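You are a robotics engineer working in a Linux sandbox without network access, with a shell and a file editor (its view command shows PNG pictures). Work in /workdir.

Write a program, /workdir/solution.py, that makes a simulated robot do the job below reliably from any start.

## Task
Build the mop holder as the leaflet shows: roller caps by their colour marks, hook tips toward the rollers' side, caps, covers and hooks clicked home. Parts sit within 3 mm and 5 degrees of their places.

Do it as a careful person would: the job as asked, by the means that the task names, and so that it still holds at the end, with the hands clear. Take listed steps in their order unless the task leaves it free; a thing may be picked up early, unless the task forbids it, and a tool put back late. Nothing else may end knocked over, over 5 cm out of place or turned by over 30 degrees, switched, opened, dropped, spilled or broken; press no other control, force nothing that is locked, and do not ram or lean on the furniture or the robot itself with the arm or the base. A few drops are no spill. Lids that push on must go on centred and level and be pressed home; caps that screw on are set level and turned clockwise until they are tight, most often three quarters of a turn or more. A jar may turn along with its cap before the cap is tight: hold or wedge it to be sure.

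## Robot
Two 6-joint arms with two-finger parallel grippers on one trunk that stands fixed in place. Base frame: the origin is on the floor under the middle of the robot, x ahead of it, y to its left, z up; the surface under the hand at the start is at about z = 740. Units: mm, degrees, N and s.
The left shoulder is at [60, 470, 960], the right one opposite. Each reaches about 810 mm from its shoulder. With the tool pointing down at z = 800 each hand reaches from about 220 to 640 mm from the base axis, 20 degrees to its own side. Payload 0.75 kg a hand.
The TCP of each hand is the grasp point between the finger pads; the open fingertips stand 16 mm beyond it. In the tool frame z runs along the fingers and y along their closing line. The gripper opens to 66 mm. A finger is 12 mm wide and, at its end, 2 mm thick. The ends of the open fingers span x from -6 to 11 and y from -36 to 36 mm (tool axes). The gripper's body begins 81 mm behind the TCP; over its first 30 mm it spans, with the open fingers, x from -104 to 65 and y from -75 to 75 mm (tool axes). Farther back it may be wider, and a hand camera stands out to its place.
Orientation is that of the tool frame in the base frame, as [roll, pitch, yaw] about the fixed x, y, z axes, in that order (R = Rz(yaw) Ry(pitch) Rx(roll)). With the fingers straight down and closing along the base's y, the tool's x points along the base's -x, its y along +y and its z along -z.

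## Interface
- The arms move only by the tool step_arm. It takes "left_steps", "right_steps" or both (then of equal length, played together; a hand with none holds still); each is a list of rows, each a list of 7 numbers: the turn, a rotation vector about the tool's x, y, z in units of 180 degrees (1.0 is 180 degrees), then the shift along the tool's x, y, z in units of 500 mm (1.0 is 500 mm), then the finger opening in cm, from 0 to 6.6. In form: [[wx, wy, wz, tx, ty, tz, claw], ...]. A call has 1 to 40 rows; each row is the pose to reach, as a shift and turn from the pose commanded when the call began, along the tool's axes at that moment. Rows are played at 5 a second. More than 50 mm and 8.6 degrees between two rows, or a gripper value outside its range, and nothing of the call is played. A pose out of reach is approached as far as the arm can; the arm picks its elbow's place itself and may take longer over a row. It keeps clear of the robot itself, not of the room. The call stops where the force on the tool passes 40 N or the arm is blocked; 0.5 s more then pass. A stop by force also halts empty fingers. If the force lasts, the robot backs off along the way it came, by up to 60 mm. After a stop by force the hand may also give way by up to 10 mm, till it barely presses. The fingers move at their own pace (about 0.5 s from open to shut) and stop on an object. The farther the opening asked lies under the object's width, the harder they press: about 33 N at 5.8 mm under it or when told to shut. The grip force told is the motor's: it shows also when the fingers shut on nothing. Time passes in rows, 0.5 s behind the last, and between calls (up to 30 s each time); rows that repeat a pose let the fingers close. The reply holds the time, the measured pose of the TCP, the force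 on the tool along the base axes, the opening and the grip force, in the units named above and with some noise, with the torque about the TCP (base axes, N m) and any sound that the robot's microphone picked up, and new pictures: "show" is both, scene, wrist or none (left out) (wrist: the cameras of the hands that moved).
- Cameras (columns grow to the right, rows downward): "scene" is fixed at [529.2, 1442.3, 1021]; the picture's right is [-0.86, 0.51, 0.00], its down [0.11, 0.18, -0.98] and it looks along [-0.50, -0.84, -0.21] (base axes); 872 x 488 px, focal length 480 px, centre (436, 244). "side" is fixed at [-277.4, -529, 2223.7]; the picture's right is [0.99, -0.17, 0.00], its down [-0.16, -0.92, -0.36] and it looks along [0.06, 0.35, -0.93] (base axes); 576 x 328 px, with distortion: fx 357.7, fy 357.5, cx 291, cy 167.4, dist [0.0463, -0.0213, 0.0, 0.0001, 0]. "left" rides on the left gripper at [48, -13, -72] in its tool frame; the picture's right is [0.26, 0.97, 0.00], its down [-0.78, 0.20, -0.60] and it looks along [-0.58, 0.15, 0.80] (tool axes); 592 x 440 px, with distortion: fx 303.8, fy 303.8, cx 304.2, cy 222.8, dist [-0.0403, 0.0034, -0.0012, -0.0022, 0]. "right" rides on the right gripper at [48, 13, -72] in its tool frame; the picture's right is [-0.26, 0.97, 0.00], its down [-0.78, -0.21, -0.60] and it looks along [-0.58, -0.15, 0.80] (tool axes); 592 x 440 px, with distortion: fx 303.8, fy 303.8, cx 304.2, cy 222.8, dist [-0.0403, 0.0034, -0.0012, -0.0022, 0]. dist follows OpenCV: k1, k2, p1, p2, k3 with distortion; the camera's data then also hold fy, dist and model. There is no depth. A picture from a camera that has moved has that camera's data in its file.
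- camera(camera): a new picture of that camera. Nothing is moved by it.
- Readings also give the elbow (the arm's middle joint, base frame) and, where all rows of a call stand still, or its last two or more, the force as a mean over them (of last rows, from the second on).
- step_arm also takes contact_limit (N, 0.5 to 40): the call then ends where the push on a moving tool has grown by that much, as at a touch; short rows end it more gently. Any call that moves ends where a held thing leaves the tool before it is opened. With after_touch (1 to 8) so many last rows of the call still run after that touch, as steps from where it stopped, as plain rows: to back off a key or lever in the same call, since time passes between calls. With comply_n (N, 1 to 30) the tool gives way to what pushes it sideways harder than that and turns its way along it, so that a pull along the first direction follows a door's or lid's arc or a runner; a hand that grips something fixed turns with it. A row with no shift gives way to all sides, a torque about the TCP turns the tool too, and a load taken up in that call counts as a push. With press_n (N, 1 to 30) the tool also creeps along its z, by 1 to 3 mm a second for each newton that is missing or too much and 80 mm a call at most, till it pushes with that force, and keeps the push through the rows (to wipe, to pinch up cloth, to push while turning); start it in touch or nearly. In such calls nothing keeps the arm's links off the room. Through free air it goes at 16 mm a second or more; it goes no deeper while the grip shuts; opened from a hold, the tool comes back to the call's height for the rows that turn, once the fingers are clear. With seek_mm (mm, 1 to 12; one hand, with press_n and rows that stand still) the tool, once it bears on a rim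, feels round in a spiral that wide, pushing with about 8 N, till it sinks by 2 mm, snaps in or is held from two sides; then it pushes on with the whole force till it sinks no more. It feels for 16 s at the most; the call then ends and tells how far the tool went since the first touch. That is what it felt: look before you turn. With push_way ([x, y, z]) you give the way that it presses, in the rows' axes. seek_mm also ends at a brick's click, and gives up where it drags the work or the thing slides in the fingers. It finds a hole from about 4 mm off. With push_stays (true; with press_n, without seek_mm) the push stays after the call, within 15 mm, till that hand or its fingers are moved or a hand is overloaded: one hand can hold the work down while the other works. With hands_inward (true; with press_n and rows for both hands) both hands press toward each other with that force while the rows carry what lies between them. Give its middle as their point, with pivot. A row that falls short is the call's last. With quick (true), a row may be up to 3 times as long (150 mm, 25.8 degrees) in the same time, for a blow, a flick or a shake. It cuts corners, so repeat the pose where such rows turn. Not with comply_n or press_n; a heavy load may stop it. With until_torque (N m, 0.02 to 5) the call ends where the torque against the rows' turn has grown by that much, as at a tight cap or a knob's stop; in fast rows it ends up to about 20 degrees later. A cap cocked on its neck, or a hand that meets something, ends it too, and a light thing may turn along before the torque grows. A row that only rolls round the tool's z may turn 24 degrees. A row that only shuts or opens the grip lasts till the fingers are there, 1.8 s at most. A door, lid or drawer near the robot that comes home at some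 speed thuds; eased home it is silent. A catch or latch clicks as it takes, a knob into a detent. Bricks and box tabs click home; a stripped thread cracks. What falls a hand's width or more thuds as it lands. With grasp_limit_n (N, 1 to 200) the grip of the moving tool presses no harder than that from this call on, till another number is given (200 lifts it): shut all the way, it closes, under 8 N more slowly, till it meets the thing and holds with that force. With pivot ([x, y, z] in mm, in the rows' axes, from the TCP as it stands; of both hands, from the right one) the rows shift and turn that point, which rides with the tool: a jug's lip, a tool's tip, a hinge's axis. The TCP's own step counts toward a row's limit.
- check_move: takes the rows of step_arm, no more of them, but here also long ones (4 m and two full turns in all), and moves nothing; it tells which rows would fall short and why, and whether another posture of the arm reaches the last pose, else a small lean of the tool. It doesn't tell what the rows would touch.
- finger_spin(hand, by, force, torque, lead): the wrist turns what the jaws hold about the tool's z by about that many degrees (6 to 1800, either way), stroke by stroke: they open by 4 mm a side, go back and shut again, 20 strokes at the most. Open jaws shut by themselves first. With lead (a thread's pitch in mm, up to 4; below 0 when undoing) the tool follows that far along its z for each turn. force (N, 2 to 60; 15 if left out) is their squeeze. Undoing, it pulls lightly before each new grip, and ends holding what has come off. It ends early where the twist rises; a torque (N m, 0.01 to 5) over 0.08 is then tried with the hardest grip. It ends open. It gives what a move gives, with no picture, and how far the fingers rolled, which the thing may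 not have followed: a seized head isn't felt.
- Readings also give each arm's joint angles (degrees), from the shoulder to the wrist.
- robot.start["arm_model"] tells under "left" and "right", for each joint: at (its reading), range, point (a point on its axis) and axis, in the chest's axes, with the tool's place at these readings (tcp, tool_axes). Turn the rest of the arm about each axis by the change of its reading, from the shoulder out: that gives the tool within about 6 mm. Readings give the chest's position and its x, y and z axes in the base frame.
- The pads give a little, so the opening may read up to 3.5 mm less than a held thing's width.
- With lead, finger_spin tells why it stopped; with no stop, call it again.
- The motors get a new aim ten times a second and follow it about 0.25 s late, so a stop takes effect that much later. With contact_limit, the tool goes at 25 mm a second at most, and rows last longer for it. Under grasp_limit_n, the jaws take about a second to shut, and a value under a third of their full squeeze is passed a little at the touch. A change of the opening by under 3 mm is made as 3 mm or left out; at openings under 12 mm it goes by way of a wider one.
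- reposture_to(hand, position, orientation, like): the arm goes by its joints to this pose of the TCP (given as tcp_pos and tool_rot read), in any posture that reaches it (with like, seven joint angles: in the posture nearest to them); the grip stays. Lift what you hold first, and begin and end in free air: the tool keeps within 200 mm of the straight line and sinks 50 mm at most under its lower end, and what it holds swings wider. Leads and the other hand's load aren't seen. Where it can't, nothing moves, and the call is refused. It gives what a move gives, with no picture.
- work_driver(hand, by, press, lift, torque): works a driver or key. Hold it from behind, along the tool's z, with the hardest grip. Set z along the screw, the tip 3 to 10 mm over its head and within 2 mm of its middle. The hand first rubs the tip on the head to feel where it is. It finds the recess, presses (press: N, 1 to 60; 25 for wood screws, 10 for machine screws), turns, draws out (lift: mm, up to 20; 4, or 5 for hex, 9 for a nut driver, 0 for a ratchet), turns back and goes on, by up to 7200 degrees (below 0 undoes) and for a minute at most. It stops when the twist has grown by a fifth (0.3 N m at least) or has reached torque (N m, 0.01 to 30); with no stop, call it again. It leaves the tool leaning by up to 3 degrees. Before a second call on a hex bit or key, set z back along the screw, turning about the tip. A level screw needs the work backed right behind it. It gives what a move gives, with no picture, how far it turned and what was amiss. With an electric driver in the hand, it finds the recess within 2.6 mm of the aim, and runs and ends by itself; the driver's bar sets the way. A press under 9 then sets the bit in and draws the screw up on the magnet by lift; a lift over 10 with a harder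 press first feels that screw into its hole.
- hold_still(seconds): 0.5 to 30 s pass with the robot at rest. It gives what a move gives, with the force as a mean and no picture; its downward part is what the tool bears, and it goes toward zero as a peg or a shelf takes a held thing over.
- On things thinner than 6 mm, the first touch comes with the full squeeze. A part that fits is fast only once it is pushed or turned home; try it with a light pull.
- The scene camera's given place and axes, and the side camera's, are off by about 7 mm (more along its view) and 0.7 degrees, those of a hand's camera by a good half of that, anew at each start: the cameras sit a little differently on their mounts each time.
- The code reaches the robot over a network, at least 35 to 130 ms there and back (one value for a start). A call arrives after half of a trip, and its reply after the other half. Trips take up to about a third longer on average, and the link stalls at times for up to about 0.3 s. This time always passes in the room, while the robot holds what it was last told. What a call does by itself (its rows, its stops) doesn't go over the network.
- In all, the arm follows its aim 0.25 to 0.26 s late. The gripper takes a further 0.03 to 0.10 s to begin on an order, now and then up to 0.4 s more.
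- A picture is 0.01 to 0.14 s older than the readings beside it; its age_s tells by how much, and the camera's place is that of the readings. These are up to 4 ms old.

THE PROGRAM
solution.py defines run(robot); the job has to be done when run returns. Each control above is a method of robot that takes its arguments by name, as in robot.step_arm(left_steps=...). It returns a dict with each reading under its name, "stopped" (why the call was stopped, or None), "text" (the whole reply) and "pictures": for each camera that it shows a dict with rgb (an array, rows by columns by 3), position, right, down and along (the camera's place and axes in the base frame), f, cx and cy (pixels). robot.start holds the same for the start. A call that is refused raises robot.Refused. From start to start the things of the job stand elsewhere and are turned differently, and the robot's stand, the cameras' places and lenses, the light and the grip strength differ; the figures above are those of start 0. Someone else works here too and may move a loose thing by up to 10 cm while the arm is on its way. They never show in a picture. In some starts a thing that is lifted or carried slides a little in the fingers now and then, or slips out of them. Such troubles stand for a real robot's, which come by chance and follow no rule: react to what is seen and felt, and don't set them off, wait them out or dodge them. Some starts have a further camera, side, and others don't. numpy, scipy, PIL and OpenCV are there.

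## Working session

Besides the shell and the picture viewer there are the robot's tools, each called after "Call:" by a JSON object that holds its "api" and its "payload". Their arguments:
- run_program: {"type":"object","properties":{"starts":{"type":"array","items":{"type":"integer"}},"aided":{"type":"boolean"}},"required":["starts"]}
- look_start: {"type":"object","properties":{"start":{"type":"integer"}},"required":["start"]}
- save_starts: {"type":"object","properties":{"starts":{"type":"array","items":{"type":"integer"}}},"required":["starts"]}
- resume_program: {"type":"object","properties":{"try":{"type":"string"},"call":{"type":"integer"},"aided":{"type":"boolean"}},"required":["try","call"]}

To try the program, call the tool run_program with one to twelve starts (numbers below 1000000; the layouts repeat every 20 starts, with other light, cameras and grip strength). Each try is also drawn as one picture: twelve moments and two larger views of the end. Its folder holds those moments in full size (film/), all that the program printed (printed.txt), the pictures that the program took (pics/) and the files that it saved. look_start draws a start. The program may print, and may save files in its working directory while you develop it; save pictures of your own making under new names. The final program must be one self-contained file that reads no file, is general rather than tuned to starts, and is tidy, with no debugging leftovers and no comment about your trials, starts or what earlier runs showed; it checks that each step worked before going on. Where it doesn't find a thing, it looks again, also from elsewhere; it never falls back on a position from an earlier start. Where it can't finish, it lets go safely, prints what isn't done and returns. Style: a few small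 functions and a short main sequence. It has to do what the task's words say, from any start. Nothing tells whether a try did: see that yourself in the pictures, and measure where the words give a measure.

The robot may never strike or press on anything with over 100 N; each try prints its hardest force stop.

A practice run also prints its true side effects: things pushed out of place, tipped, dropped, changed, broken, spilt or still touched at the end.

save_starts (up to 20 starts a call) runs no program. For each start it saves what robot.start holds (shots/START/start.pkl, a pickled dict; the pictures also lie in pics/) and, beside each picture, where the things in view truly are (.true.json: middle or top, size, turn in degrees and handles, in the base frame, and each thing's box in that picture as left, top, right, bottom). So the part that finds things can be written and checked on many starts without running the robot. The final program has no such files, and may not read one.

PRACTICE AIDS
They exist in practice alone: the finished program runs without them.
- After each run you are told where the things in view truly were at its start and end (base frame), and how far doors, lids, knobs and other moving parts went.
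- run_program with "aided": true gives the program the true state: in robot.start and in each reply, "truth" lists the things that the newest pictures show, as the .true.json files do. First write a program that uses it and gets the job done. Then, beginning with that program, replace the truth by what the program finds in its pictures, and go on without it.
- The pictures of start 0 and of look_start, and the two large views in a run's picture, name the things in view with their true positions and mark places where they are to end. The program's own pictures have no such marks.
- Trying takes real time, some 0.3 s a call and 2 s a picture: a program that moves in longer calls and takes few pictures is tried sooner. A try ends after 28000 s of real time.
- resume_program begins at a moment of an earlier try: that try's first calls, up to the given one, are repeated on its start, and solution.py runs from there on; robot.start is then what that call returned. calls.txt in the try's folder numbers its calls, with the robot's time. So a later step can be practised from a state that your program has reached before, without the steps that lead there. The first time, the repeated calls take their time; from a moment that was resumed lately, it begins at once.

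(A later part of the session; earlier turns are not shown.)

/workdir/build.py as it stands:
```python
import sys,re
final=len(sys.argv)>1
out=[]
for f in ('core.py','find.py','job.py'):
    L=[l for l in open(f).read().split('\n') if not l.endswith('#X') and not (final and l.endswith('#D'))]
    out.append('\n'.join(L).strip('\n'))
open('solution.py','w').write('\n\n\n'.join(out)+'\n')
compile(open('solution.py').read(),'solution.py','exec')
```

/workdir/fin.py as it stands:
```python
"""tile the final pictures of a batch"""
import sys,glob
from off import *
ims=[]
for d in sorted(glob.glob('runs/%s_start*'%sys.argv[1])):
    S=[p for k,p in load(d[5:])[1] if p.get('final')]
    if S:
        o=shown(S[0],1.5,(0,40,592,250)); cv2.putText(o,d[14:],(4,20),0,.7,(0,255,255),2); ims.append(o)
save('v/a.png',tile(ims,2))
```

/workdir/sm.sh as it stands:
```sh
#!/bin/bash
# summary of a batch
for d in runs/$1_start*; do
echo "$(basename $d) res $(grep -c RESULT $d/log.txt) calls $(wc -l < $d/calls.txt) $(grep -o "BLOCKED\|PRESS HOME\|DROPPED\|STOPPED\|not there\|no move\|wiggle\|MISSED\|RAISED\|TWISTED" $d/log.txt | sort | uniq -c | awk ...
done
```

Call:
{"api": "run_program", "payload": {"starts": [1001,1024,1046,1067,1088,1110,1134,1155,1176,1197,1219,1230], "aided": false}}

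```text
start 1001: the program ran to its end; ended at 1089 s after 833 calls; force stops 0; side effects: none; picture: runs/037_start1001/film.png
truly, at the start (base frame, mm): mop holder plate middle [548.0, 14.0, 763.0], turned -100.0 degrees; rubber roller middle [319.0, 407.0, 756.0], turned 63.0 degrees; rubber roller middle [340.0, 350.0, 756.0], turned 97.0 degrees; rubber roller middle [346.0, 301.0, 756.0], turned 97.0 degrees; rubber roller middle [422.0, 408.0, 756.0], turned 103.0 degrees; rubber roller middle [400.0, 358.0, 756.0], turned 97.0 degrees; rubber roller middle [406.0, 308.0, 756.0], turned 97.0 degrees; spirit level middle [535.0, -268.0, 751.0], turned -19.0 degrees; red roller cap middle [533.0, 424.0, 752.0], turned 97.0 degrees; red roller cap middle [473.0, 417.0, 752.0], turned 97.0 degrees; blue roller cap middle [511.0, 330.0, 752.0], turned -149.0 degrees; blue roller cap middle [466.0, 306.0, 752.0], turned 162.0 degrees; green roller cap middle [566.0, 383.0, 752.0], turned -136.0 degrees; green roller cap middle [482.0, 381.0, 752.0], turned -160.0 degrees; cloth hook middle [330.0, -292.0, 766.0], turned -82.0 degrees; cloth hook middle [333.0, -372.0, 766.0], turned -98.0 degrees
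truly, at the end (base frame, mm): mop holder plate middle [374.0, 11.0, 763.0], turned -90.0 degrees; rubber roller middle [386.0, -129.0, 764.0], turned 80.0 degrees; rubber roller middle [386.0, -79.0, 764.0], turned -80.0 degrees; rubber roller middle [385.0, 36.0, 764.0], turned 84.0 degrees; rubber roller middle [385.0, 101.0, 764.0], turned 60.0 degrees; rubber roller middle [384.0, 151.0, 764.0], turned 68.0 degrees; rubber roller middle [386.0, -14.0, 764.0], turned -7.0 degrees; spirit level middle [398.0, -46.0, 759.0], turned 90.0 degrees; red roller cap middle [385.0, 151.0, 784.0], turned 53.0 degrees; red roller cap middle [385.0, 101.0, 784.0], turned 54.0 degrees; blue roller cap middle [386.0, -14.0, 784.0], turned 138.0 degrees; blue roller cap middle [386.0, 36.0, 784.0], turned 132.0 degrees; green roller cap middle [386.0, -79.0, 784.0], turned 121.0 degrees; green roller cap middle [387.0, -129.0, 784.0], turned 125.0 degrees; cloth hook middle [346.0, 183.0, 774.0], turned -89.0 degrees; cloth hook middle [347.0, 68.0, 774.0], turned -92.0 degrees

start 1024: the program ran to its end; ended at 1429 s after 1117 calls; force stops 0; side effects: none; picture: runs/037_start1024/film.png
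truly, at the start (base frame, mm): mop holder plate middle [553.0, -15.0, 763.0], turned 89.0 degrees; rubber roller middle [362.0, 371.0, 756.0], turned 172.0 degrees; rubber roller middle [380.0, 322.0, 756.0], turned 95.0 degrees; rubber roller middle [385.0, 272.0, 756.0], turned 95.0 degrees; rubber roller middle [436.0, 377.0, 756.0], turned 95.0 degrees; rubber roller middle [452.0, 328.0, 756.0], turned 57.0 degrees; rubber roller middle [445.0, 278.0, 756.0], turned 95.0 degrees; spirit level middle [376.0, -481.0, 747.0], turned -19.0 degrees; red roller cap middle [575.0, 390.0, 752.0], turned 95.0 degrees; red roller cap middle [515.0, 384.0, 752.0], turned 95.0 degrees; blue roller cap middle [626.0, 325.0, 752.0], turned -54.0 degrees; blue roller cap middle [524.0, 285.0, 752.0], turned 95.0 degrees; green roller cap middle [580.0, 340.0, 752.0], turned 95.0 degrees; green roller cap middle [542.0, 334.0, 752.0], turned 162.0 degrees; cloth hook middle [396.0, -335.0, 766.0], turned -84.0 degrees; cloth hook middle [396.0, -415.0, 766.0], turned -100.0 degrees
truly, at the end (base frame, mm): mop holder plate middle [428.0, -33.0, 763.0], turned 90.0 degrees; rubber roller middle [416.0, 107.0, 764.0], turned 141.0 degrees; rubber roller middle [416.0, 57.0, 764.0], turned 35.0 degrees; rubber roller middle [417.0, -8.0, 764.0], turned 20.0 degrees; rubber roller middle [417.0, -58.0, 764.0], turned -55.0 degrees; rubber roller middle [417.0, -123.0, 764.0], turned -2.0 degrees; rubber roller middle [418.0, -173.0, 764.0], turned 30.0 degrees; spirit level middle [404.0, 24.0, 759.0], turned -89.0 degrees; red roller cap middle [417.0, -173.0, 784.0], turned 4.0 degrees; red roller cap middle [417.0, -123.0, 784.0], turned 20.0 degrees; blue roller cap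 middle [416.0, -8.0, 784.0], turned -115.0 degrees; blue roller cap middle [417.0, -58.0, 784.0], turned 6.0 degrees; green roller cap middle [415.0, 107.0, 784.0], turned 65.0 degrees; green roller cap middle [416.0, 57.0, 784.0], turned 132.0 degrees; cloth hook middle [456.0, -205.0, 774.0], turned 89.0 degrees; cloth hook middle [456.0, -90.0, 774.0], turned 90.0 degrees

start 1046: the program ran to its end; ended at 1148 s after 872 calls; force stops 0; side effects: none; picture: runs/037_start1046/film.png
truly, at the start (base frame, mm): mop holder plate middle [441.0, 31.0, 763.0], turned 91.0 degrees; rubber roller middle [307.0, 440.0, 756.0], turned 84.0 degrees; rubber roller middle [302.0, 390.0, 756.0], turned 84.0 degrees; rubber roller middle [297.0, 340.0, 756.0], turned 84.0 degrees; rubber roller middle [367.0, 434.0, 756.0], turned 84.0 degrees; rubber roller middle [362.0, 384.0, 756.0], turned 84.0 degrees; rubber roller middle [357.0, 334.0, 756.0], turned 84.0 degrees; spirit level middle [482.0, -291.0, 751.0], turned 18.0 degrees; red roller cap middle [463.0, 428.0, 752.0], turned -18.0 degrees; red roller cap middle [411.0, 422.0, 752.0], turned -91.0 degrees; blue roller cap middle [496.0, 321.0, 752.0], turned 84.0 degrees; blue roller cap middle [437.0, 327.0, 752.0], turned 84.0 degrees; green roller cap middle [543.0, 372.0, 752.0], turned -76.0 degrees; green roller cap middle [441.0, 376.0, 752.0], turned 84.0 degrees; cloth hook middle [310.0, -261.0, 755.0], turned 178.0 degrees; cloth hook middle [304.0, -342.0, 755.0], turned 167.0 degrees
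truly, at the end (base frame, mm): mop holder plate middle [364.0, 45.0, 763.0], turned 87.0 degrees; rubber roller middle [356.0, 135.0, 764.0], turned 21.0 degrees; rubber roller middle [359.0, 185.0, 764.0], turned 75.0 degrees; rubber roller middle [353.0, 70.0, 764.0], turned 50.0 degrees; rubber roller middle [350.0, 20.0, 764.0], turned 37.0 degrees; rubber roller middle [348.0, -44.0, 764.0], turned 141.0 degrees; rubber roller middle [345.0, -94.0, 764.0], turned 156.0 degrees; spirit level middle [343.0, 103.0, 759.0], turned 87.0 degrees; red roller cap middle [348.0, -44.0, 784.0], turned -78.0 degrees; blue roller cap middle [351.0, 21.0, 784.0], turned 37.0 degrees; blue roller cap middle [353.0, 71.0, 784.0], turned 49.0 degrees; green roller cap middle [356.0, 135.0, 784.0], turned -109.0 degrees; green roller cap middle [359.0, 185.0, 784.0], turned 51.0 degrees; cloth hook middle [399.0, 216.0, 774.0], turned 86.0 degrees; cloth hook middle [393.0, 101.0, 774.0], turned 87.0 degrees; cloth hook middle [382.0, -129.0, 774.0], turned 88.0 degrees

start 1067: the program ran to its end; ended at 1222 s after 975 calls; force stops 0; side effects: none; picture: runs/037_start1067/film.png
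truly, at the start (base frame, mm): mop holder plate middle [573.0, 14.0, 763.0], turned -105.0 degrees; rubber roller middle [375.0, 429.0, 756.0], turned 90.0 degrees; rubber roller middle [375.0, 379.0, 756.0], turned 90.0 degrees; rubber roller middle [366.0, 276.0, 752.0], turned 57.0 degrees; rubber roller middle [435.0, 429.0, 756.0], turned 90.0 degrees; rubber roller middle [435.0, 379.0, 756.0], turned 90.0 degrees; rubber roller middle [441.0, 337.0, 756.0], turned 176.0 degrees; spirit level middle [600.0, -275.0, 751.0], turned 15.0 degrees; red roller cap middle [568.0, 450.0, 752.0], turned 179.0 degrees; red roller cap middle [515.0, 429.0, 752.0], turned 90.0 degrees; blue roller cap middle [610.0, 329.0, 752.0], turned 118.0 degrees; blue roller cap middle [499.0, 339.0, 752.0], turned -100.0 degrees; green roller cap middle [617.0, 385.0, 752.0], turned 97.0 degrees; green roller cap middle [515.0, 379.0, 752.0], turned 90.0 degrees; cloth hook middle [415.0, -321.0, 755.0], turned 141.0 degrees; cloth hook middle [378.0, -392.0, 755.0], turned -174.0 degrees
truly, at the end (base frame, mm): mop holder plate middle [416.0, 27.0, 763.0], turned -88.0 degrees; rubber roller middle [426.0, 117.0, 764.0], turned 61.0 degrees; rubber roller middle [424.0, 167.0, 764.0], turned 61.0 degrees; rubber roller middle [432.0, -113.0, 764.0], turned 59.0 degrees; rubber roller middle [431.0, -63.0, 764.0], turned 17.0 degrees; rubber roller middle [428.0, 52.0, 764.0], turned 61.0 degrees; rubber roller middle [429.0, 2.0, 764.0], turned 87.0 degrees; spirit level middle [442.0, -30.0, 759.0], turned 92.0 degrees; red roller cap middle [426.0, 117.0, 784.0], turned 44.0 degrees; red roller cap middle [424.0, 167.0, 784.0], turned 45.0 degrees; blue roller cap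 middle [427.0, 52.0, 784.0], turned 89.0 degrees; blue roller cap middle [429.0, 2.0, 784.0], turned -99.0 degrees; green roller cap middle [431.0, -63.0, 784.0], turned 22.0 degrees; green roller cap middle [432.0, -113.0, 784.0], turned 31.0 degrees; cloth hook middle [384.0, 198.0, 774.0], turned -87.0 degrees; cloth hook middle [395.0, -147.0, 774.0], turned -89.0 degrees

start 1088: the program ran to its end; ended at 1159 s after 905 calls; force stops 0; side effects: none; picture: runs/037_start1088/film.png
truly, at the start (base frame, mm): mop holder plate middle [458.0, 36.0, 763.0], turned -118.0 degrees; rubber roller middle [313.0, 436.0, 756.0], turned -16.0 degrees; rubber roller middle [324.0, 384.0, 756.0], turned 89.0 degrees; rubber roller middle [350.0, 319.0, 756.0], turned -116.0 degrees; rubber roller middle [385.0, 433.0, 756.0], turned 89.0 degrees; rubber roller middle [420.0, 384.0, 756.0], turned 173.0 degrees; rubber roller middle [404.0, 330.0, 756.0], turned -40.0 degrees; spirit level middle [462.0, -433.0, 747.0], turned 148.0 degrees; red roller cap middle [565.0, 424.0, 752.0], turned 0.0 degrees; red roller cap middle [465.0, 432.0, 752.0], turned 89.0 degrees; blue roller cap middle [523.0, 332.0, 752.0], turned 89.0 degrees; blue roller cap middle [484.0, 311.0, 752.0], turned -93.0 degrees; green roller cap middle [524.0, 382.0, 752.0], turned 89.0 degrees; green roller cap middle [464.0, 382.0, 752.0], turned 89.0 degrees; cloth hook middle [348.0, -257.0, 755.0], turned 10.0 degrees; cloth hook middle [345.0, -400.0, 755.0], turned 35.0 degrees
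truly, at the end (base frame, mm): mop holder plate middle [371.0, 34.0, 763.0], turned -87.0 degrees; rubber roller middle [379.0, 125.0, 764.0], turned -58.0 degrees; rubber roller middle [390.0, -105.0, 764.0], turned 33.0 degrees; rubber roller middle [388.0, -55.0, 764.0], turned 83.0 degrees; rubber roller middle [376.0, 175.0, 764.0], turned 47.0 degrees; rubber roller middle [384.0, 10.0, 764.0], turned 76.0 degrees; rubber roller middle [382.0, 60.0, 764.0], turned -67.0 degrees; spirit level middle [398.0, -21.0, 759.0], turned 93.0 degrees; red roller cap middle [376.0, 175.0, 784.0], turned -42.0 degrees; red roller cap middle [379.0, 125.0, 784.0], turned 47.0 degrees; blue roller cap middle [382.0, 60.0, 784.0], turned 62.0 degrees; blue roller cap middle [384.0, 10.0, 784.0], turned -58.0 degrees; green roller cap middle [390.0, -105.0, 784.0], turned 32.0 degrees; cloth hook middle [347.0, -24.0, 774.0], turned -89.0 degrees; cloth hook middle [353.0, -139.0, 774.0], turned -88.0 degrees; cloth hook middle [342.0, 91.0, 774.0], turned -87.0 degrees

start 1110: the program ran to its end; ended at 1334 s after 1044 calls; force stops 0; side effects: none; picture: runs/037_start1110/film.png
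truly, at the start (base frame, mm): mop holder plate middle [550.0, -15.0, 763.0], turned 78.0 degrees; rubber roller middle [409.0, 386.0, 756.0], turned 91.0 degrees; rubber roller middle [410.0, 336.0, 756.0], turned 91.0 degrees; rubber roller middle [410.0, 286.0, 756.0], turned 91.0 degrees; rubber roller middle [469.0, 387.0, 756.0], turned 91.0 degrees; rubber roller middle [470.0, 337.0, 756.0], turned 91.0 degrees; rubber roller middle [470.0, 287.0, 756.0], turned 91.0 degrees; spirit level middle [382.0, -369.0, 751.0], turned 142.0 degrees; red roller cap middle [593.0, 392.0, 752.0], turned -112.0 degrees; red roller cap middle [528.0, 408.0, 752.0], turned 72.0 degrees; blue roller cap middle [632.0, 277.0, 752.0], turned -40.0 degrees; blue roller cap middle [573.0, 288.0, 752.0], turned -14.0 degrees; green roller cap middle [610.0, 339.0, 752.0], turned 91.0 degrees; green roller cap middle [531.0, 329.0, 752.0], turned 137.0 degrees; cloth hook middle [446.0, -320.0, 755.0], turned -56.0 degrees; cloth hook middle [373.0, -428.0, 755.0], turned 107.0 degrees
truly, at the end (base frame, mm): mop holder plate middle [436.0, -15.0, 763.0], turned 90.0 degrees; rubber roller middle [424.0, 75.0, 764.0], turned 46.0 degrees; rubber roller middle [424.0, 125.0, 764.0], turned 61.0 degrees; rubber roller middle [423.0, 10.0, 764.0], turned 136.0 degrees; rubber roller middle [424.0, -40.0, 764.0], turned 136.0 degrees; rubber roller middle [423.0, -155.0, 764.0], turned 31.0 degrees; rubber roller middle [423.0, -105.0, 764.0], turned 47.0 degrees; spirit level middle [413.0, 42.0, 759.0], turned 90.0 degrees; red roller cap middle [423.0, -155.0, 784.0], turned -157.0 degrees; red roller cap middle [423.0, -105.0, 784.0], turned -93.0 degrees; blue roller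 cap middle [424.0, -40.0, 784.0], turned -55.0 degrees; blue roller cap middle [424.0, 10.0, 784.0], turned -30.0 degrees; green roller cap middle [424.0, 125.0, 784.0], turned 61.0 degrees; green roller cap middle [424.0, 75.0, 784.0], turned 107.0 degrees; cloth hook middle [462.0, -73.0, 774.0], turned 89.0 degrees; cloth hook middle [463.0, 42.0, 774.0], turned 90.0 degrees

start 1134: the program ran to its end; ended at 1235 s after 936 calls; force stops 0; side effects: none; picture: runs/037_start1134/film.png
truly, at the start (base frame, mm): mop holder plate middle [505.0, -24.0, 763.0], turned 51.0 degrees; rubber roller middle [388.0, 390.0, 756.0], turned 90.0 degrees; rubber roller middle [387.0, 340.0, 756.0], turned 90.0 degrees; rubber roller middle [387.0, 290.0, 756.0], turned 90.0 degrees; rubber roller middle [448.0, 390.0, 756.0], turned 90.0 degrees; rubber roller middle [447.0, 340.0, 756.0], turned 90.0 degrees; rubber roller middle [427.0, 225.0, 752.0], turned -39.0 degrees; spirit level middle [595.0, -348.0, 751.0], turned 22.0 degrees; red roller cap middle [600.0, 404.0, 752.0], turned -60.0 degrees; red roller cap middle [530.0, 409.0, 752.0], turned 57.0 degrees; blue roller cap middle [605.0, 269.0, 752.0], turned 68.0 degrees; blue roller cap middle [513.0, 293.0, 752.0], turned -143.0 degrees; green roller cap middle [587.0, 338.0, 752.0], turned 90.0 degrees; green roller cap middle [527.0, 339.0, 752.0], turned 90.0 degrees; cloth hook middle [416.0, -357.0, 755.0], turned -55.0 degrees; cloth hook middle [398.0, -413.0, 755.0], turned 144.0 degrees
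truly, at the end (base frame, mm): mop holder plate middle [428.0, -22.0, 763.0], turned 91.0 degrees; rubber roller middle [415.0, 118.0, 764.0], turned 61.0 degrees; rubber roller middle [415.0, 69.0, 764.0], turned 46.0 degrees; rubber roller middle [416.0, 3.0, 764.0], turned -15.0 degrees; rubber roller middle [417.0, -162.0, 764.0], turned -13.0 degrees; rubber roller middle [416.0, -46.0, 764.0], turned -14.0 degrees; rubber roller middle [417.0, -111.0, 764.0], turned 157.0 degrees; spirit level middle [404.0, 36.0, 759.0], turned 91.0 degrees; red roller cap middle [417.0, -162.0, 784.0], turned -165.0 degrees; red roller cap middle [417.0, -112.0, 784.0], turned -152.0 degrees; blue roller cap middle [416.0, -47.0, 784.0], turned 85.0 degrees; blue roller cap middle [416.0, 3.0, 784.0], turned -172.0 degrees; green roller cap middle [415.0, 118.0, 784.0], turned 61.0 degrees; green roller cap middle [415.0, 68.0, 784.0], turned 61.0 degrees; cloth hook middle [455.0, -79.0, 774.0], turned 90.0 degrees; cloth hook middle [453.0, 151.0, 774.0], turned 91.0 degrees

start 1155: the program ran to its end; ended at 1377 s after 1025 calls; force stops 0; side effects: none; picture: runs/037_start1155/film.png
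truly, at the start (base frame, mm): mop holder plate middle [484.0, -84.0, 763.0], turned -76.0 degrees; rubber roller middle [340.0, 325.0, 756.0], turned 90.0 degrees; rubber roller middle [318.0, 284.0, 756.0], turned 93.0 degrees; rubber roller middle [328.0, 229.0, 756.0], turned 147.0 degrees; rubber roller middle [400.0, 325.0, 756.0], turned 90.0 degrees; rubber roller middle [400.0, 275.0, 756.0], turned 90.0 degrees; rubber roller middle [400.0, 225.0, 756.0], turned 90.0 degrees; spirit level middle [544.0, -439.0, 751.0], turned -139.0 degrees; red roller cap middle [573.0, 340.0, 752.0], turned -41.0 degrees; red roller cap middle [446.0, 334.0, 752.0], turned 67.0 degrees; blue roller cap middle [511.0, 174.0, 748.0], turned 179.0 degrees; blue roller cap middle [450.0, 204.0, 752.0], turned -6.0 degrees; green roller cap middle [566.0, 248.0, 752.0], turned -77.0 degrees; green roller cap middle [480.0, 275.0, 752.0], turned 90.0 degrees; cloth hook middle [356.0, -403.0, 755.0], turned -110.0 degrees; cloth hook middle [347.0, -482.0, 755.0], turned -173.0 degrees
truly, at the end (base frame, mm): mop holder plate middle [382.0, -65.0, 763.0], turned -89.0 degrees; rubber roller middle [397.0, -205.0, 764.0], turned 30.0 degrees; rubber roller middle [396.0, -155.0, 764.0], turned 170.0 degrees; rubber roller middle [392.0, 75.0, 764.0], turned 133.0 degrees; rubber roller middle [394.0, -89.0, 764.0], turned 165.0 degrees; rubber roller middle [393.0, 25.0, 764.0], turned 61.0 degrees; rubber roller middle [394.0, -40.0, 764.0], turned 121.0 degrees; spirit level middle [408.0, -122.0, 759.0], turned -89.0 degrees; red roller cap middle [393.0, 25.0, 784.0], turned -11.0 degrees; red roller cap middle [392.0, 75.0, 784.0], turned 82.0 degrees; blue roller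 cap middle [395.0, -90.0, 784.0], turned -151.0 degrees; blue roller cap middle [394.0, -40.0, 784.0], turned 25.0 degrees; green roller cap middle [396.0, -205.0, 784.0], turned -122.0 degrees; green roller cap middle [396.0, -155.0, 784.0], turned 46.0 degrees; cloth hook middle [354.0, -8.0, 774.0], turned -90.0 degrees; cloth hook middle [358.0, -238.0, 774.0], turned -90.0 degrees

start 1176: the program ran to its end; ended at 1234 s after 984 calls; force stops 0; side effects: none; picture: runs/037_start1176/film.png
truly, at the start (base frame, mm): mop holder plate middle [541.0, -78.0, 763.0], turned -105.0 degrees; rubber roller middle [347.0, 306.0, 756.0], turned 92.0 degrees; rubber roller middle [349.0, 256.0, 756.0], turned 92.0 degrees; rubber roller middle [350.0, 206.0, 756.0], turned 92.0 degrees; rubber roller middle [407.0, 308.0, 756.0], turned 92.0 degrees; rubber roller middle [408.0, 258.0, 756.0], turned 92.0 degrees; rubber roller middle [436.0, 217.0, 756.0], turned 96.0 degrees; spirit level middle [451.0, -475.0, 751.0], turned 7.0 degrees; red roller cap middle [546.0, 314.0, 752.0], turned 92.0 degrees; red roller cap middle [477.0, 304.0, 752.0], turned -11.0 degrees; blue roller cap middle [591.0, 234.0, 752.0], turned 163.0 degrees; blue roller cap middle [490.0, 212.0, 752.0], turned 92.0 degrees; green roller cap middle [535.0, 277.0, 752.0], turned 97.0 degrees; green roller cap middle [488.0, 262.0, 752.0], turned 92.0 degrees; cloth hook middle [361.0, -362.0, 755.0], turned -12.0 degrees; cloth hook middle [387.0, -471.0, 755.0], turned 64.0 degrees
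truly, at the end (base frame, mm): mop holder plate middle [384.0, -68.0, 763.0], turned -90.0 degrees; rubber roller middle [396.0, -208.0, 764.0], turned 32.0 degrees; rubber roller middle [396.0, -158.0, 764.0], turned 48.0 degrees; rubber roller middle [396.0, -43.0, 764.0], turned 17.0 degrees; rubber roller middle [396.0, -93.0, 764.0], turned -58.0 degrees; rubber roller middle [397.0, 72.0, 764.0], turned 78.0 degrees; rubber roller middle [396.0, 22.0, 764.0], turned 66.0 degrees; spirit level middle [409.0, -126.0, 759.0], turned 90.0 degrees; red roller cap middle [396.0, 72.0, 784.0], turned 62.0 degrees; red roller cap middle [396.0, 22.0, 784.0], turned -12.0 degrees; blue roller cap middle [396.0, -43.0, 784.0], turned 118.0 degrees; blue roller cap middle [396.0, -93.0, 784.0], turned 17.0 degrees; green roller cap middle [396.0, -208.0, 784.0], turned 37.0 degrees; green roller cap middle [396.0, -158.0, 784.0], turned 47.0 degrees; cloth hook middle [357.0, -240.0, 774.0], turned -91.0 degrees; cloth hook middle [358.0, 105.0, 774.0], turned -90.0 degrees

start 1197: the program ran to its end; ended at 1282 s after 1043 calls; force stops 0; side effects: none; picture: runs/037_start1197/film.png
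truly, at the start (base frame, mm): mop holder plate middle [595.0, -73.0, 763.0], turned -90.0 degrees; rubber roller middle [392.0, 332.0, 756.0], turned 89.0 degrees; rubber roller middle [391.0, 282.0, 756.0], turned 89.0 degrees; rubber roller middle [391.0, 232.0, 756.0], turned 89.0 degrees; rubber roller middle [452.0, 331.0, 756.0], turned 89.0 degrees; rubber roller middle [451.0, 281.0, 756.0], turned 89.0 degrees; rubber roller middle [451.0, 231.0, 756.0], turned 89.0 degrees; spirit level middle [605.0, -425.0, 751.0], turned -78.0 degrees; red roller cap middle [633.0, 304.0, 752.0], turned 180.0 degrees; red roller cap middle [499.0, 321.0, 752.0], turned -70.0 degrees; blue roller cap middle [629.0, 251.0, 752.0], turned 0.0 degrees; blue roller cap middle [508.0, 177.0, 748.0], turned -124.0 degrees; green roller cap middle [591.0, 280.0, 752.0], turned 89.0 degrees; green roller cap middle [531.0, 280.0, 752.0], turned 89.0 degrees; cloth hook middle [396.0, -385.0, 766.0], turned -84.0 degrees; cloth hook middle [396.0, -465.0, 766.0], turned -100.0 degrees
truly, at the end (base frame, mm): mop holder plate middle [427.0, -66.0, 763.0], turned -89.0 degrees; rubber roller middle [442.0, -205.0, 764.0], turned 17.0 degrees; rubber roller middle [441.0, -156.0, 764.0], turned 17.0 degrees; rubber roller middle [440.0, -90.0, 764.0], turned 60.0 degrees; rubber roller middle [439.0, -41.0, 764.0], turned -44.0 degrees; rubber roller middle [438.0, 24.0, 764.0], turned 91.0 degrees; rubber roller middle [437.0, 74.0, 764.0], turned 76.0 degrees; spirit level middle [453.0, -123.0, 759.0], turned 92.0 degrees; red roller cap middle [438.0, 24.0, 784.0], turned 151.0 degrees; red roller cap middle [437.0, 74.0, 784.0], turned -97.0 degrees; blue roller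 cap middle [439.0, -41.0, 784.0], turned -58.0 degrees; blue roller cap middle [440.0, -91.0, 784.0], turned -168.0 degrees; green roller cap middle [442.0, -206.0, 784.0], turned 18.0 degrees; green roller cap middle [441.0, -156.0, 784.0], turned 31.0 degrees; cloth hook middle [397.0, 106.0, 774.0], turned -89.0 degrees; cloth hook middle [399.0, -9.0, 774.0], turned -90.0 degrees

start 1219: the program ran to its end; ended at 1248 s after 1016 calls; force stops 0; side effects: none; picture: runs/037_start1219/film.png
truly, at the start (base frame, mm): mop holder plate middle [507.0, -28.0, 763.0], turned -87.0 degrees; rubber roller middle [290.0, 375.0, 756.0], turned 90.0 degrees; rubber roller middle [290.0, 325.0, 756.0], turned 90.0 degrees; rubber roller middle [290.0, 275.0, 756.0], turned 90.0 degrees; rubber roller middle [350.0, 375.0, 756.0], turned 90.0 degrees; rubber roller middle [350.0, 325.0, 756.0], turned 90.0 degrees; rubber roller middle [327.0, 224.0, 752.0], turned -85.0 degrees; spirit level middle [345.0, -444.0, 751.0], turned 159.0 degrees; red roller cap middle [514.0, 365.0, 752.0], turned -136.0 degrees; red roller cap middle [440.0, 396.0, 752.0], turned -25.0 degrees; blue roller cap middle [521.0, 259.0, 752.0], turned 93.0 degrees; blue roller cap middle [430.0, 275.0, 752.0], turned 90.0 degrees; green roller cap middle [531.0, 312.0, 752.0], turned -157.0 degrees; green roller cap middle [403.0, 331.0, 752.0], turned 21.0 degrees; cloth hook middle [286.0, -303.0, 755.0], turned 19.0 degrees; cloth hook middle [296.0, -415.0, 766.0], turned -100.0 degrees
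truly, at the end (base frame, mm): mop holder plate middle [363.0, -25.0, 763.0], turned -90.0 degrees; rubber roller middle [375.0, -115.0, 764.0], turned 31.0 degrees; rubber roller middle [376.0, -165.0, 764.0], turned 16.0 degrees; rubber roller middle [375.0, 65.0, 764.0], turned 47.0 degrees; rubber roller middle [375.0, -51.0, 764.0], turned 166.0 degrees; rubber roller middle [374.0, 115.0, 764.0], turned 75.0 degrees; rubber roller middle [375.0, -1.0, 764.0], turned -39.0 degrees; spirit level middle [387.0, -82.0, 759.0], turned 90.0 degrees; red roller cap middle [374.0, 115.0, 784.0], turned -165.0 degrees; red roller cap middle [374.0, 65.0, 784.0], turned -173.0 degrees; blue roller cap middle [375.0, -50.0, 784.0], turned 109.0 degrees; blue roller cap middle [375.0, 0.0, 784.0], turned 61.0 degrees; green roller cap middle [376.0, -165.0, 784.0], turned 114.0 degrees; green roller cap middle [375.0, -115.0, 784.0], turned -38.0 degrees; cloth hook middle [337.0, -83.0, 774.0], turned -90.0 degrees; cloth hook middle [335.0, 147.0, 774.0], turned -89.0 degrees

start 1230: the program ran to its end; ended at 1354 s after 1030 calls; force stops 0; side effects: none; picture: runs/037_start1230/film.png
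truly, at the start (base frame, mm): mop holder plate middle [550.0, -15.0, 763.0], turned 78.0 degrees; rubber roller middle [409.0, 386.0, 756.0], turned 91.0 degrees; rubber roller middle [410.0, 336.0, 756.0], turned 91.0 degrees; rubber roller middle [410.0, 286.0, 756.0], turned 91.0 degrees; rubber roller middle [469.0, 387.0, 756.0], turned 91.0 degrees; rubber roller middle [470.0, 337.0, 756.0], turned 91.0 degrees; rubber roller middle [470.0, 287.0, 756.0], turned 91.0 degrees; spirit level middle [382.0, -369.0, 751.0], turned 142.0 degrees; red roller cap middle [593.0, 392.0, 752.0], turned -112.0 degrees; red roller cap middle [528.0, 408.0, 752.0], turned 72.0 degrees; blue roller cap middle [632.0, 277.0, 752.0], turned -40.0 degrees; blue roller cap middle [573.0, 288.0, 752.0], turned -14.0 degrees; green roller cap middle [610.0, 339.0, 752.0], turned 91.0 degrees; green roller cap middle [531.0, 329.0, 752.0], turned 137.0 degrees; cloth hook middle [446.0, -320.0, 755.0], turned -56.0 degrees; cloth hook middle [373.0, -428.0, 755.0], turned 107.0 degrees
truly, at the end (base frame, mm): mop holder plate middle [437.0, -18.0, 763.0], turned 90.0 degrees; rubber roller middle [425.0, 72.0, 764.0], turned 47.0 degrees; rubber roller middle [426.0, 122.0, 764.0], turned 61.0 degrees; rubber roller middle [426.0, 6.0, 764.0], turned 135.0 degrees; rubber roller middle [425.0, -44.0, 764.0], turned 137.0 degrees; rubber roller middle [424.0, -158.0, 764.0], turned 31.0 degrees; rubber roller middle [424.0, -108.0, 764.0], turned 46.0 degrees; spirit level middle [414.0, 39.0, 759.0], turned 89.0 degrees; red roller cap middle [424.0, -158.0, 784.0], turned -156.0 degrees; red roller cap middle [425.0, -108.0, 784.0], turned -93.0 degrees; blue roller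 cap middle [425.0, -43.0, 784.0], turned -55.0 degrees; blue roller cap middle [425.0, 7.0, 784.0], turned -30.0 degrees; green roller cap middle [426.0, 122.0, 784.0], turned 61.0 degrees; green roller cap middle [426.0, 72.0, 784.0], turned 107.0 degrees; cloth hook middle [464.0, -76.0, 774.0], turned 89.0 degrees; cloth hook middle [465.0, 154.0, 774.0], turned 89.0 degrees
```

```bash
cd /workdir && ./sm.sh 037; grep -c snap runs/037_start*/log.txt | sed 's/.*://' | tr '\n' ' '; grep "HOLE.*True\|DROPPED" runs/037*/log.txt; python3 fin.py 037; python3 -c "
import cv2; o=cv2.imread('v/a.png'); cv2.imwrite('v/a.png',cv2.resize(o,None,fx=.7,fy=.7,interpolation=cv2.INTER_AREA))"
```

```text
037_start1001 res 19 calls 833  wiggle=6  
037_start1024 res 19 calls 1117  MISSED=1  PRESS HOME=3  no move=10  wiggle=5  
037_start1046 res 19 calls 872  wiggle=10  
037_start1067 res 19 calls 975  not there=1  wiggle=4  
037_start1088 res 19 calls 905  wiggle=4  
037_start1110 res 19 calls 1044  RAISED=1  no move=21  not there=2  wiggle=6  
037_start1134 res 19 calls 936  not there=1  wiggle=3  
037_start1155 res 19 calls 1025  PRESS HOME=2  wiggle=6  
037_start1176 res 19 calls 984  BLOCKED=1  PRESS HOME=1  no move=9  wiggle=11  
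037_start1197 res 19 calls 1043  RAISED=1  no move=16  not there=1  wiggle=4  
037_start1219 res 19 calls 1016  PRESS HOME=1  not there=1  wiggle=5  
037_start1230 res 19 calls 1030  PRESS HOME=1  RAISED=1  no move=16  not there=4  wiggle=2  
12 12 12 12 12 12 12 12 12 12 12 12 
```

View /workdir/v/a.png

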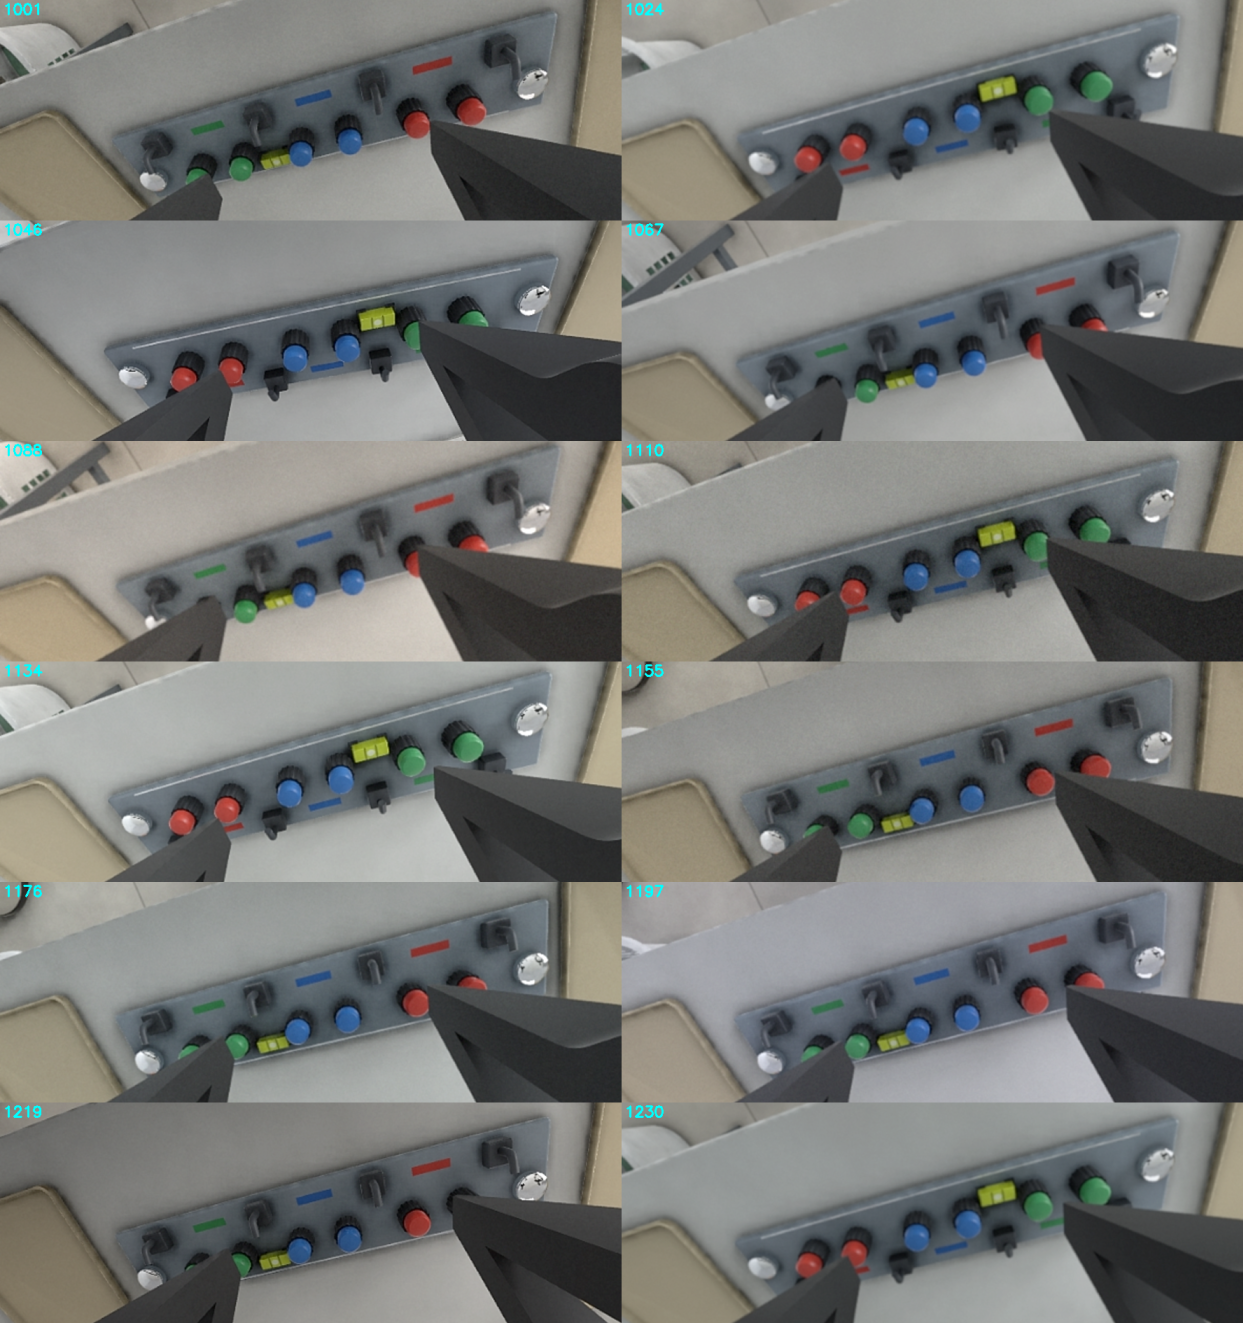

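```bash
cd /workdir && for s in 1024 1110 1176 1197 1230; do echo == $s; grep -v "lower\|push\| plate \|in hand\|wiggle" runs/037_start$s/log.txt | awk '/no move/{n++; if(!inrun){print p3; print p2; print p1; print; inrun=1}; next} inrun&&/sees/{last=$0; next} inrun{print "   ...", n, "looks"; print last; print; inrun=0; n=0} {p3=p2;p2=p1;p1=$0}' | cut -c1-170; done
```

```text
== 1024
 925    PRESS HOME left 2.4 lean 33.0
 926    heard snap
 931    RESULT hook ok
 931 no move for hook
   ... 10 looks
 951    sees ho_(447,-307)97/76
 951 hook [172.5 -28. ] right cost 68.2 from [ 439.6 -308.2  754.6] to [337.    0.  744.4]  lean -30.0 34.0 yaw 2.0 0.0
== 1110
 742 hook [ 57.5 -28. ] right cost 113.5 from [ 455.9 -468.2  750.6] to [356.    0.  743.1]  lean -29.9 42.0 yaw -2.9 0.0
 744    sees co(577,-433)92/81 st(463,-469)0/0? st(481,-464)0/0?
 744    not there
 744 no move for hook
   ... 16 looks
 777    sees ho_(464,-466)51/94 ho_(382,-436)80/87? co(576,-433)83/86 co(563,-376)84/70?
 777 hook [ 57.5 -28. ] right cost 48.6 from [ 385.7 -444.5  754.6] to [356.    0.  743.1]  lean -30.0 42.0 yaw 110.0 0.0
 826 hook [172.5 -28. ] right cost 135.4 from [ 455.8 -468.1  751.2] to [356.    0.  744.4]  lean -21.9 42.0 yaw -2.2 120.0
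 830    sees co(575,-433)72/90 st(464,-468)0/0? st(483,-464)0/0?
 830    not there
 830 no move for hook
   ... 5 looks
 841    sees ho_(464,-468)73/87 co(577,-433)84/92
 841 hook [172.5 -28. ] right cost 170.6 from [ 456.5 -468.6  750.3] to [356.    0.  743.1]  lean -30.0 42.0 yaw -2.5 120.0
== 1176
 798    excess 1.6
 817    heard snap
 822    RESULT hook ok
 822 no move for hook
   ... 9 looks
 841    sees ho_(350,-355)86/95
 841 hook [172.5 -28. ] right cost 86.9 from [ 342.9 -354.5  754.8] to [ 430.  -391.   748.4]  lean -22.0 42.0 yaw -10.4 -60.0
== 1197
 824    excess 1.4
 849    heard snap
 854    RESULT hook ok
 854 no move for hook
   ... 16 looks
 887    sees ho(411,-518)58/89 co(529,-490)88/89 st(432,-520)0/0?
 887 hook [172.5 -28. ] right cost 87.9 from [ 411.  -518.8  740.1] to [ 405.6 -238.9  752. ] FINAL lean 5.0 5.0 yaw 10.5 1.4
== 1230
 830    PRESS HOME left 2.4 lean 30.0
 832    heard snap
 837    RESULT hook ok
 837 no move for hook
   ... 16 looks
 869    sees ho_(380,-438)74/95 co(560,-379)71/88 co(574,-436)69/83
 869 hook [172.5 -28. ] right cost 50.4 from [ 383.4 -445.9  754.7] to [356.    0.  744.4]  lean -22.0 42.0 yaw 109.9 120.0
```

```bash
cd /workdir && ls && wc -l core.py find.py job.py solution.py && python3 build.py final && python3 /tmp/lint.py; grep -n "terrain.splits" job.py; grep -n "def parts" -A 26 find.py
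```

```text
__pycache__
ba0.py
ba1.pkl
ba1.py
bak
batch.py
build.py
core.py
cov.py
dbg.py
dev.py
edge.py
fin.py
find.py
fing.py
inhand.py
jl.py
job.py
k0.py
kin1.py
lg.sh
mont.py
off.py
pics
redo.py
runs
shapefit.py
shots
sm.sh
solution.py
start0
t1.py
t2.out
t2.py
t3.py
t4.py
tab.py
v
vis.py
   652 core.py
   144 find.py
   688 job.py
  1484 solution.py
  2968 total
long parts 23
wide 952 121
1445 lines
172:        cost, start = min(((effort(arm, terrain, pose @ grip, opening) + 25 * terrain.splits(pose @ grip, opening), pose)
112:    def parts(self, floor, kinds):
113-        """The parts of these kinds that rest where the floor's height is known."""
114-        found, strays, looks = [], [], {kind: SHAPES[kind][0][0] for kind in kinds}
115-        for look in dict.fromkeys(looks.values()):
116-            mask = self.seen * (np.clip(3 * cv2.blur(np.float32(self.masks[look]), (5, 5)), 0, 1) * 2 - 1)
117-            left = np.float32(self.masks[look] & self.seen)
118-            for _ in range(30):
119-                fill = cv2.blur(cv2.blur(left, (11, 11)), (7, 7)) * (floor > 0)
120-                cell = np.unravel_index(fill.argmax(), CELLS)
121-                if fill[cell] < .7:
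122-                    break
123-                cv2.circle(left, tuple(map(int, cell[::-1])), 12, 0, -1)
124-                part = max((self.trace(mask, kind, pose) for kind in looks if looks[kind] == look
125-                            for pose in self.match(mask, cell, kind, floor[cell])), key=lambda part: part.score)
126-                self.tried.append(part)  #D
127-                if self.convinces(part, look, floor[cell]):
128-                    found.append(part)
129-                    self.draw(left, part.pose, SHAPES[part.kind], 0)
130-                    self.draw(mask, part.pose, SHAPES[part.kind], -1)
131-                    if part.kind in MARKS and upright(part.pose) and self.hollow(part):
132-                        part.pose = part.pose @ shift(0, 0, CAP_TOP) @ turn(1, 180)
133-                elif look != 'chrome' and fill[cell] > .85:
134-                    strays.append(Part('stray', shift(*GRID[cell], floor[cell])))
135-        return found + [stray for stray in strays if all(norm(stray.middle() - part.middle()) > 18 for part in found)]
136-
137-
138-def find_tray(plan):
```

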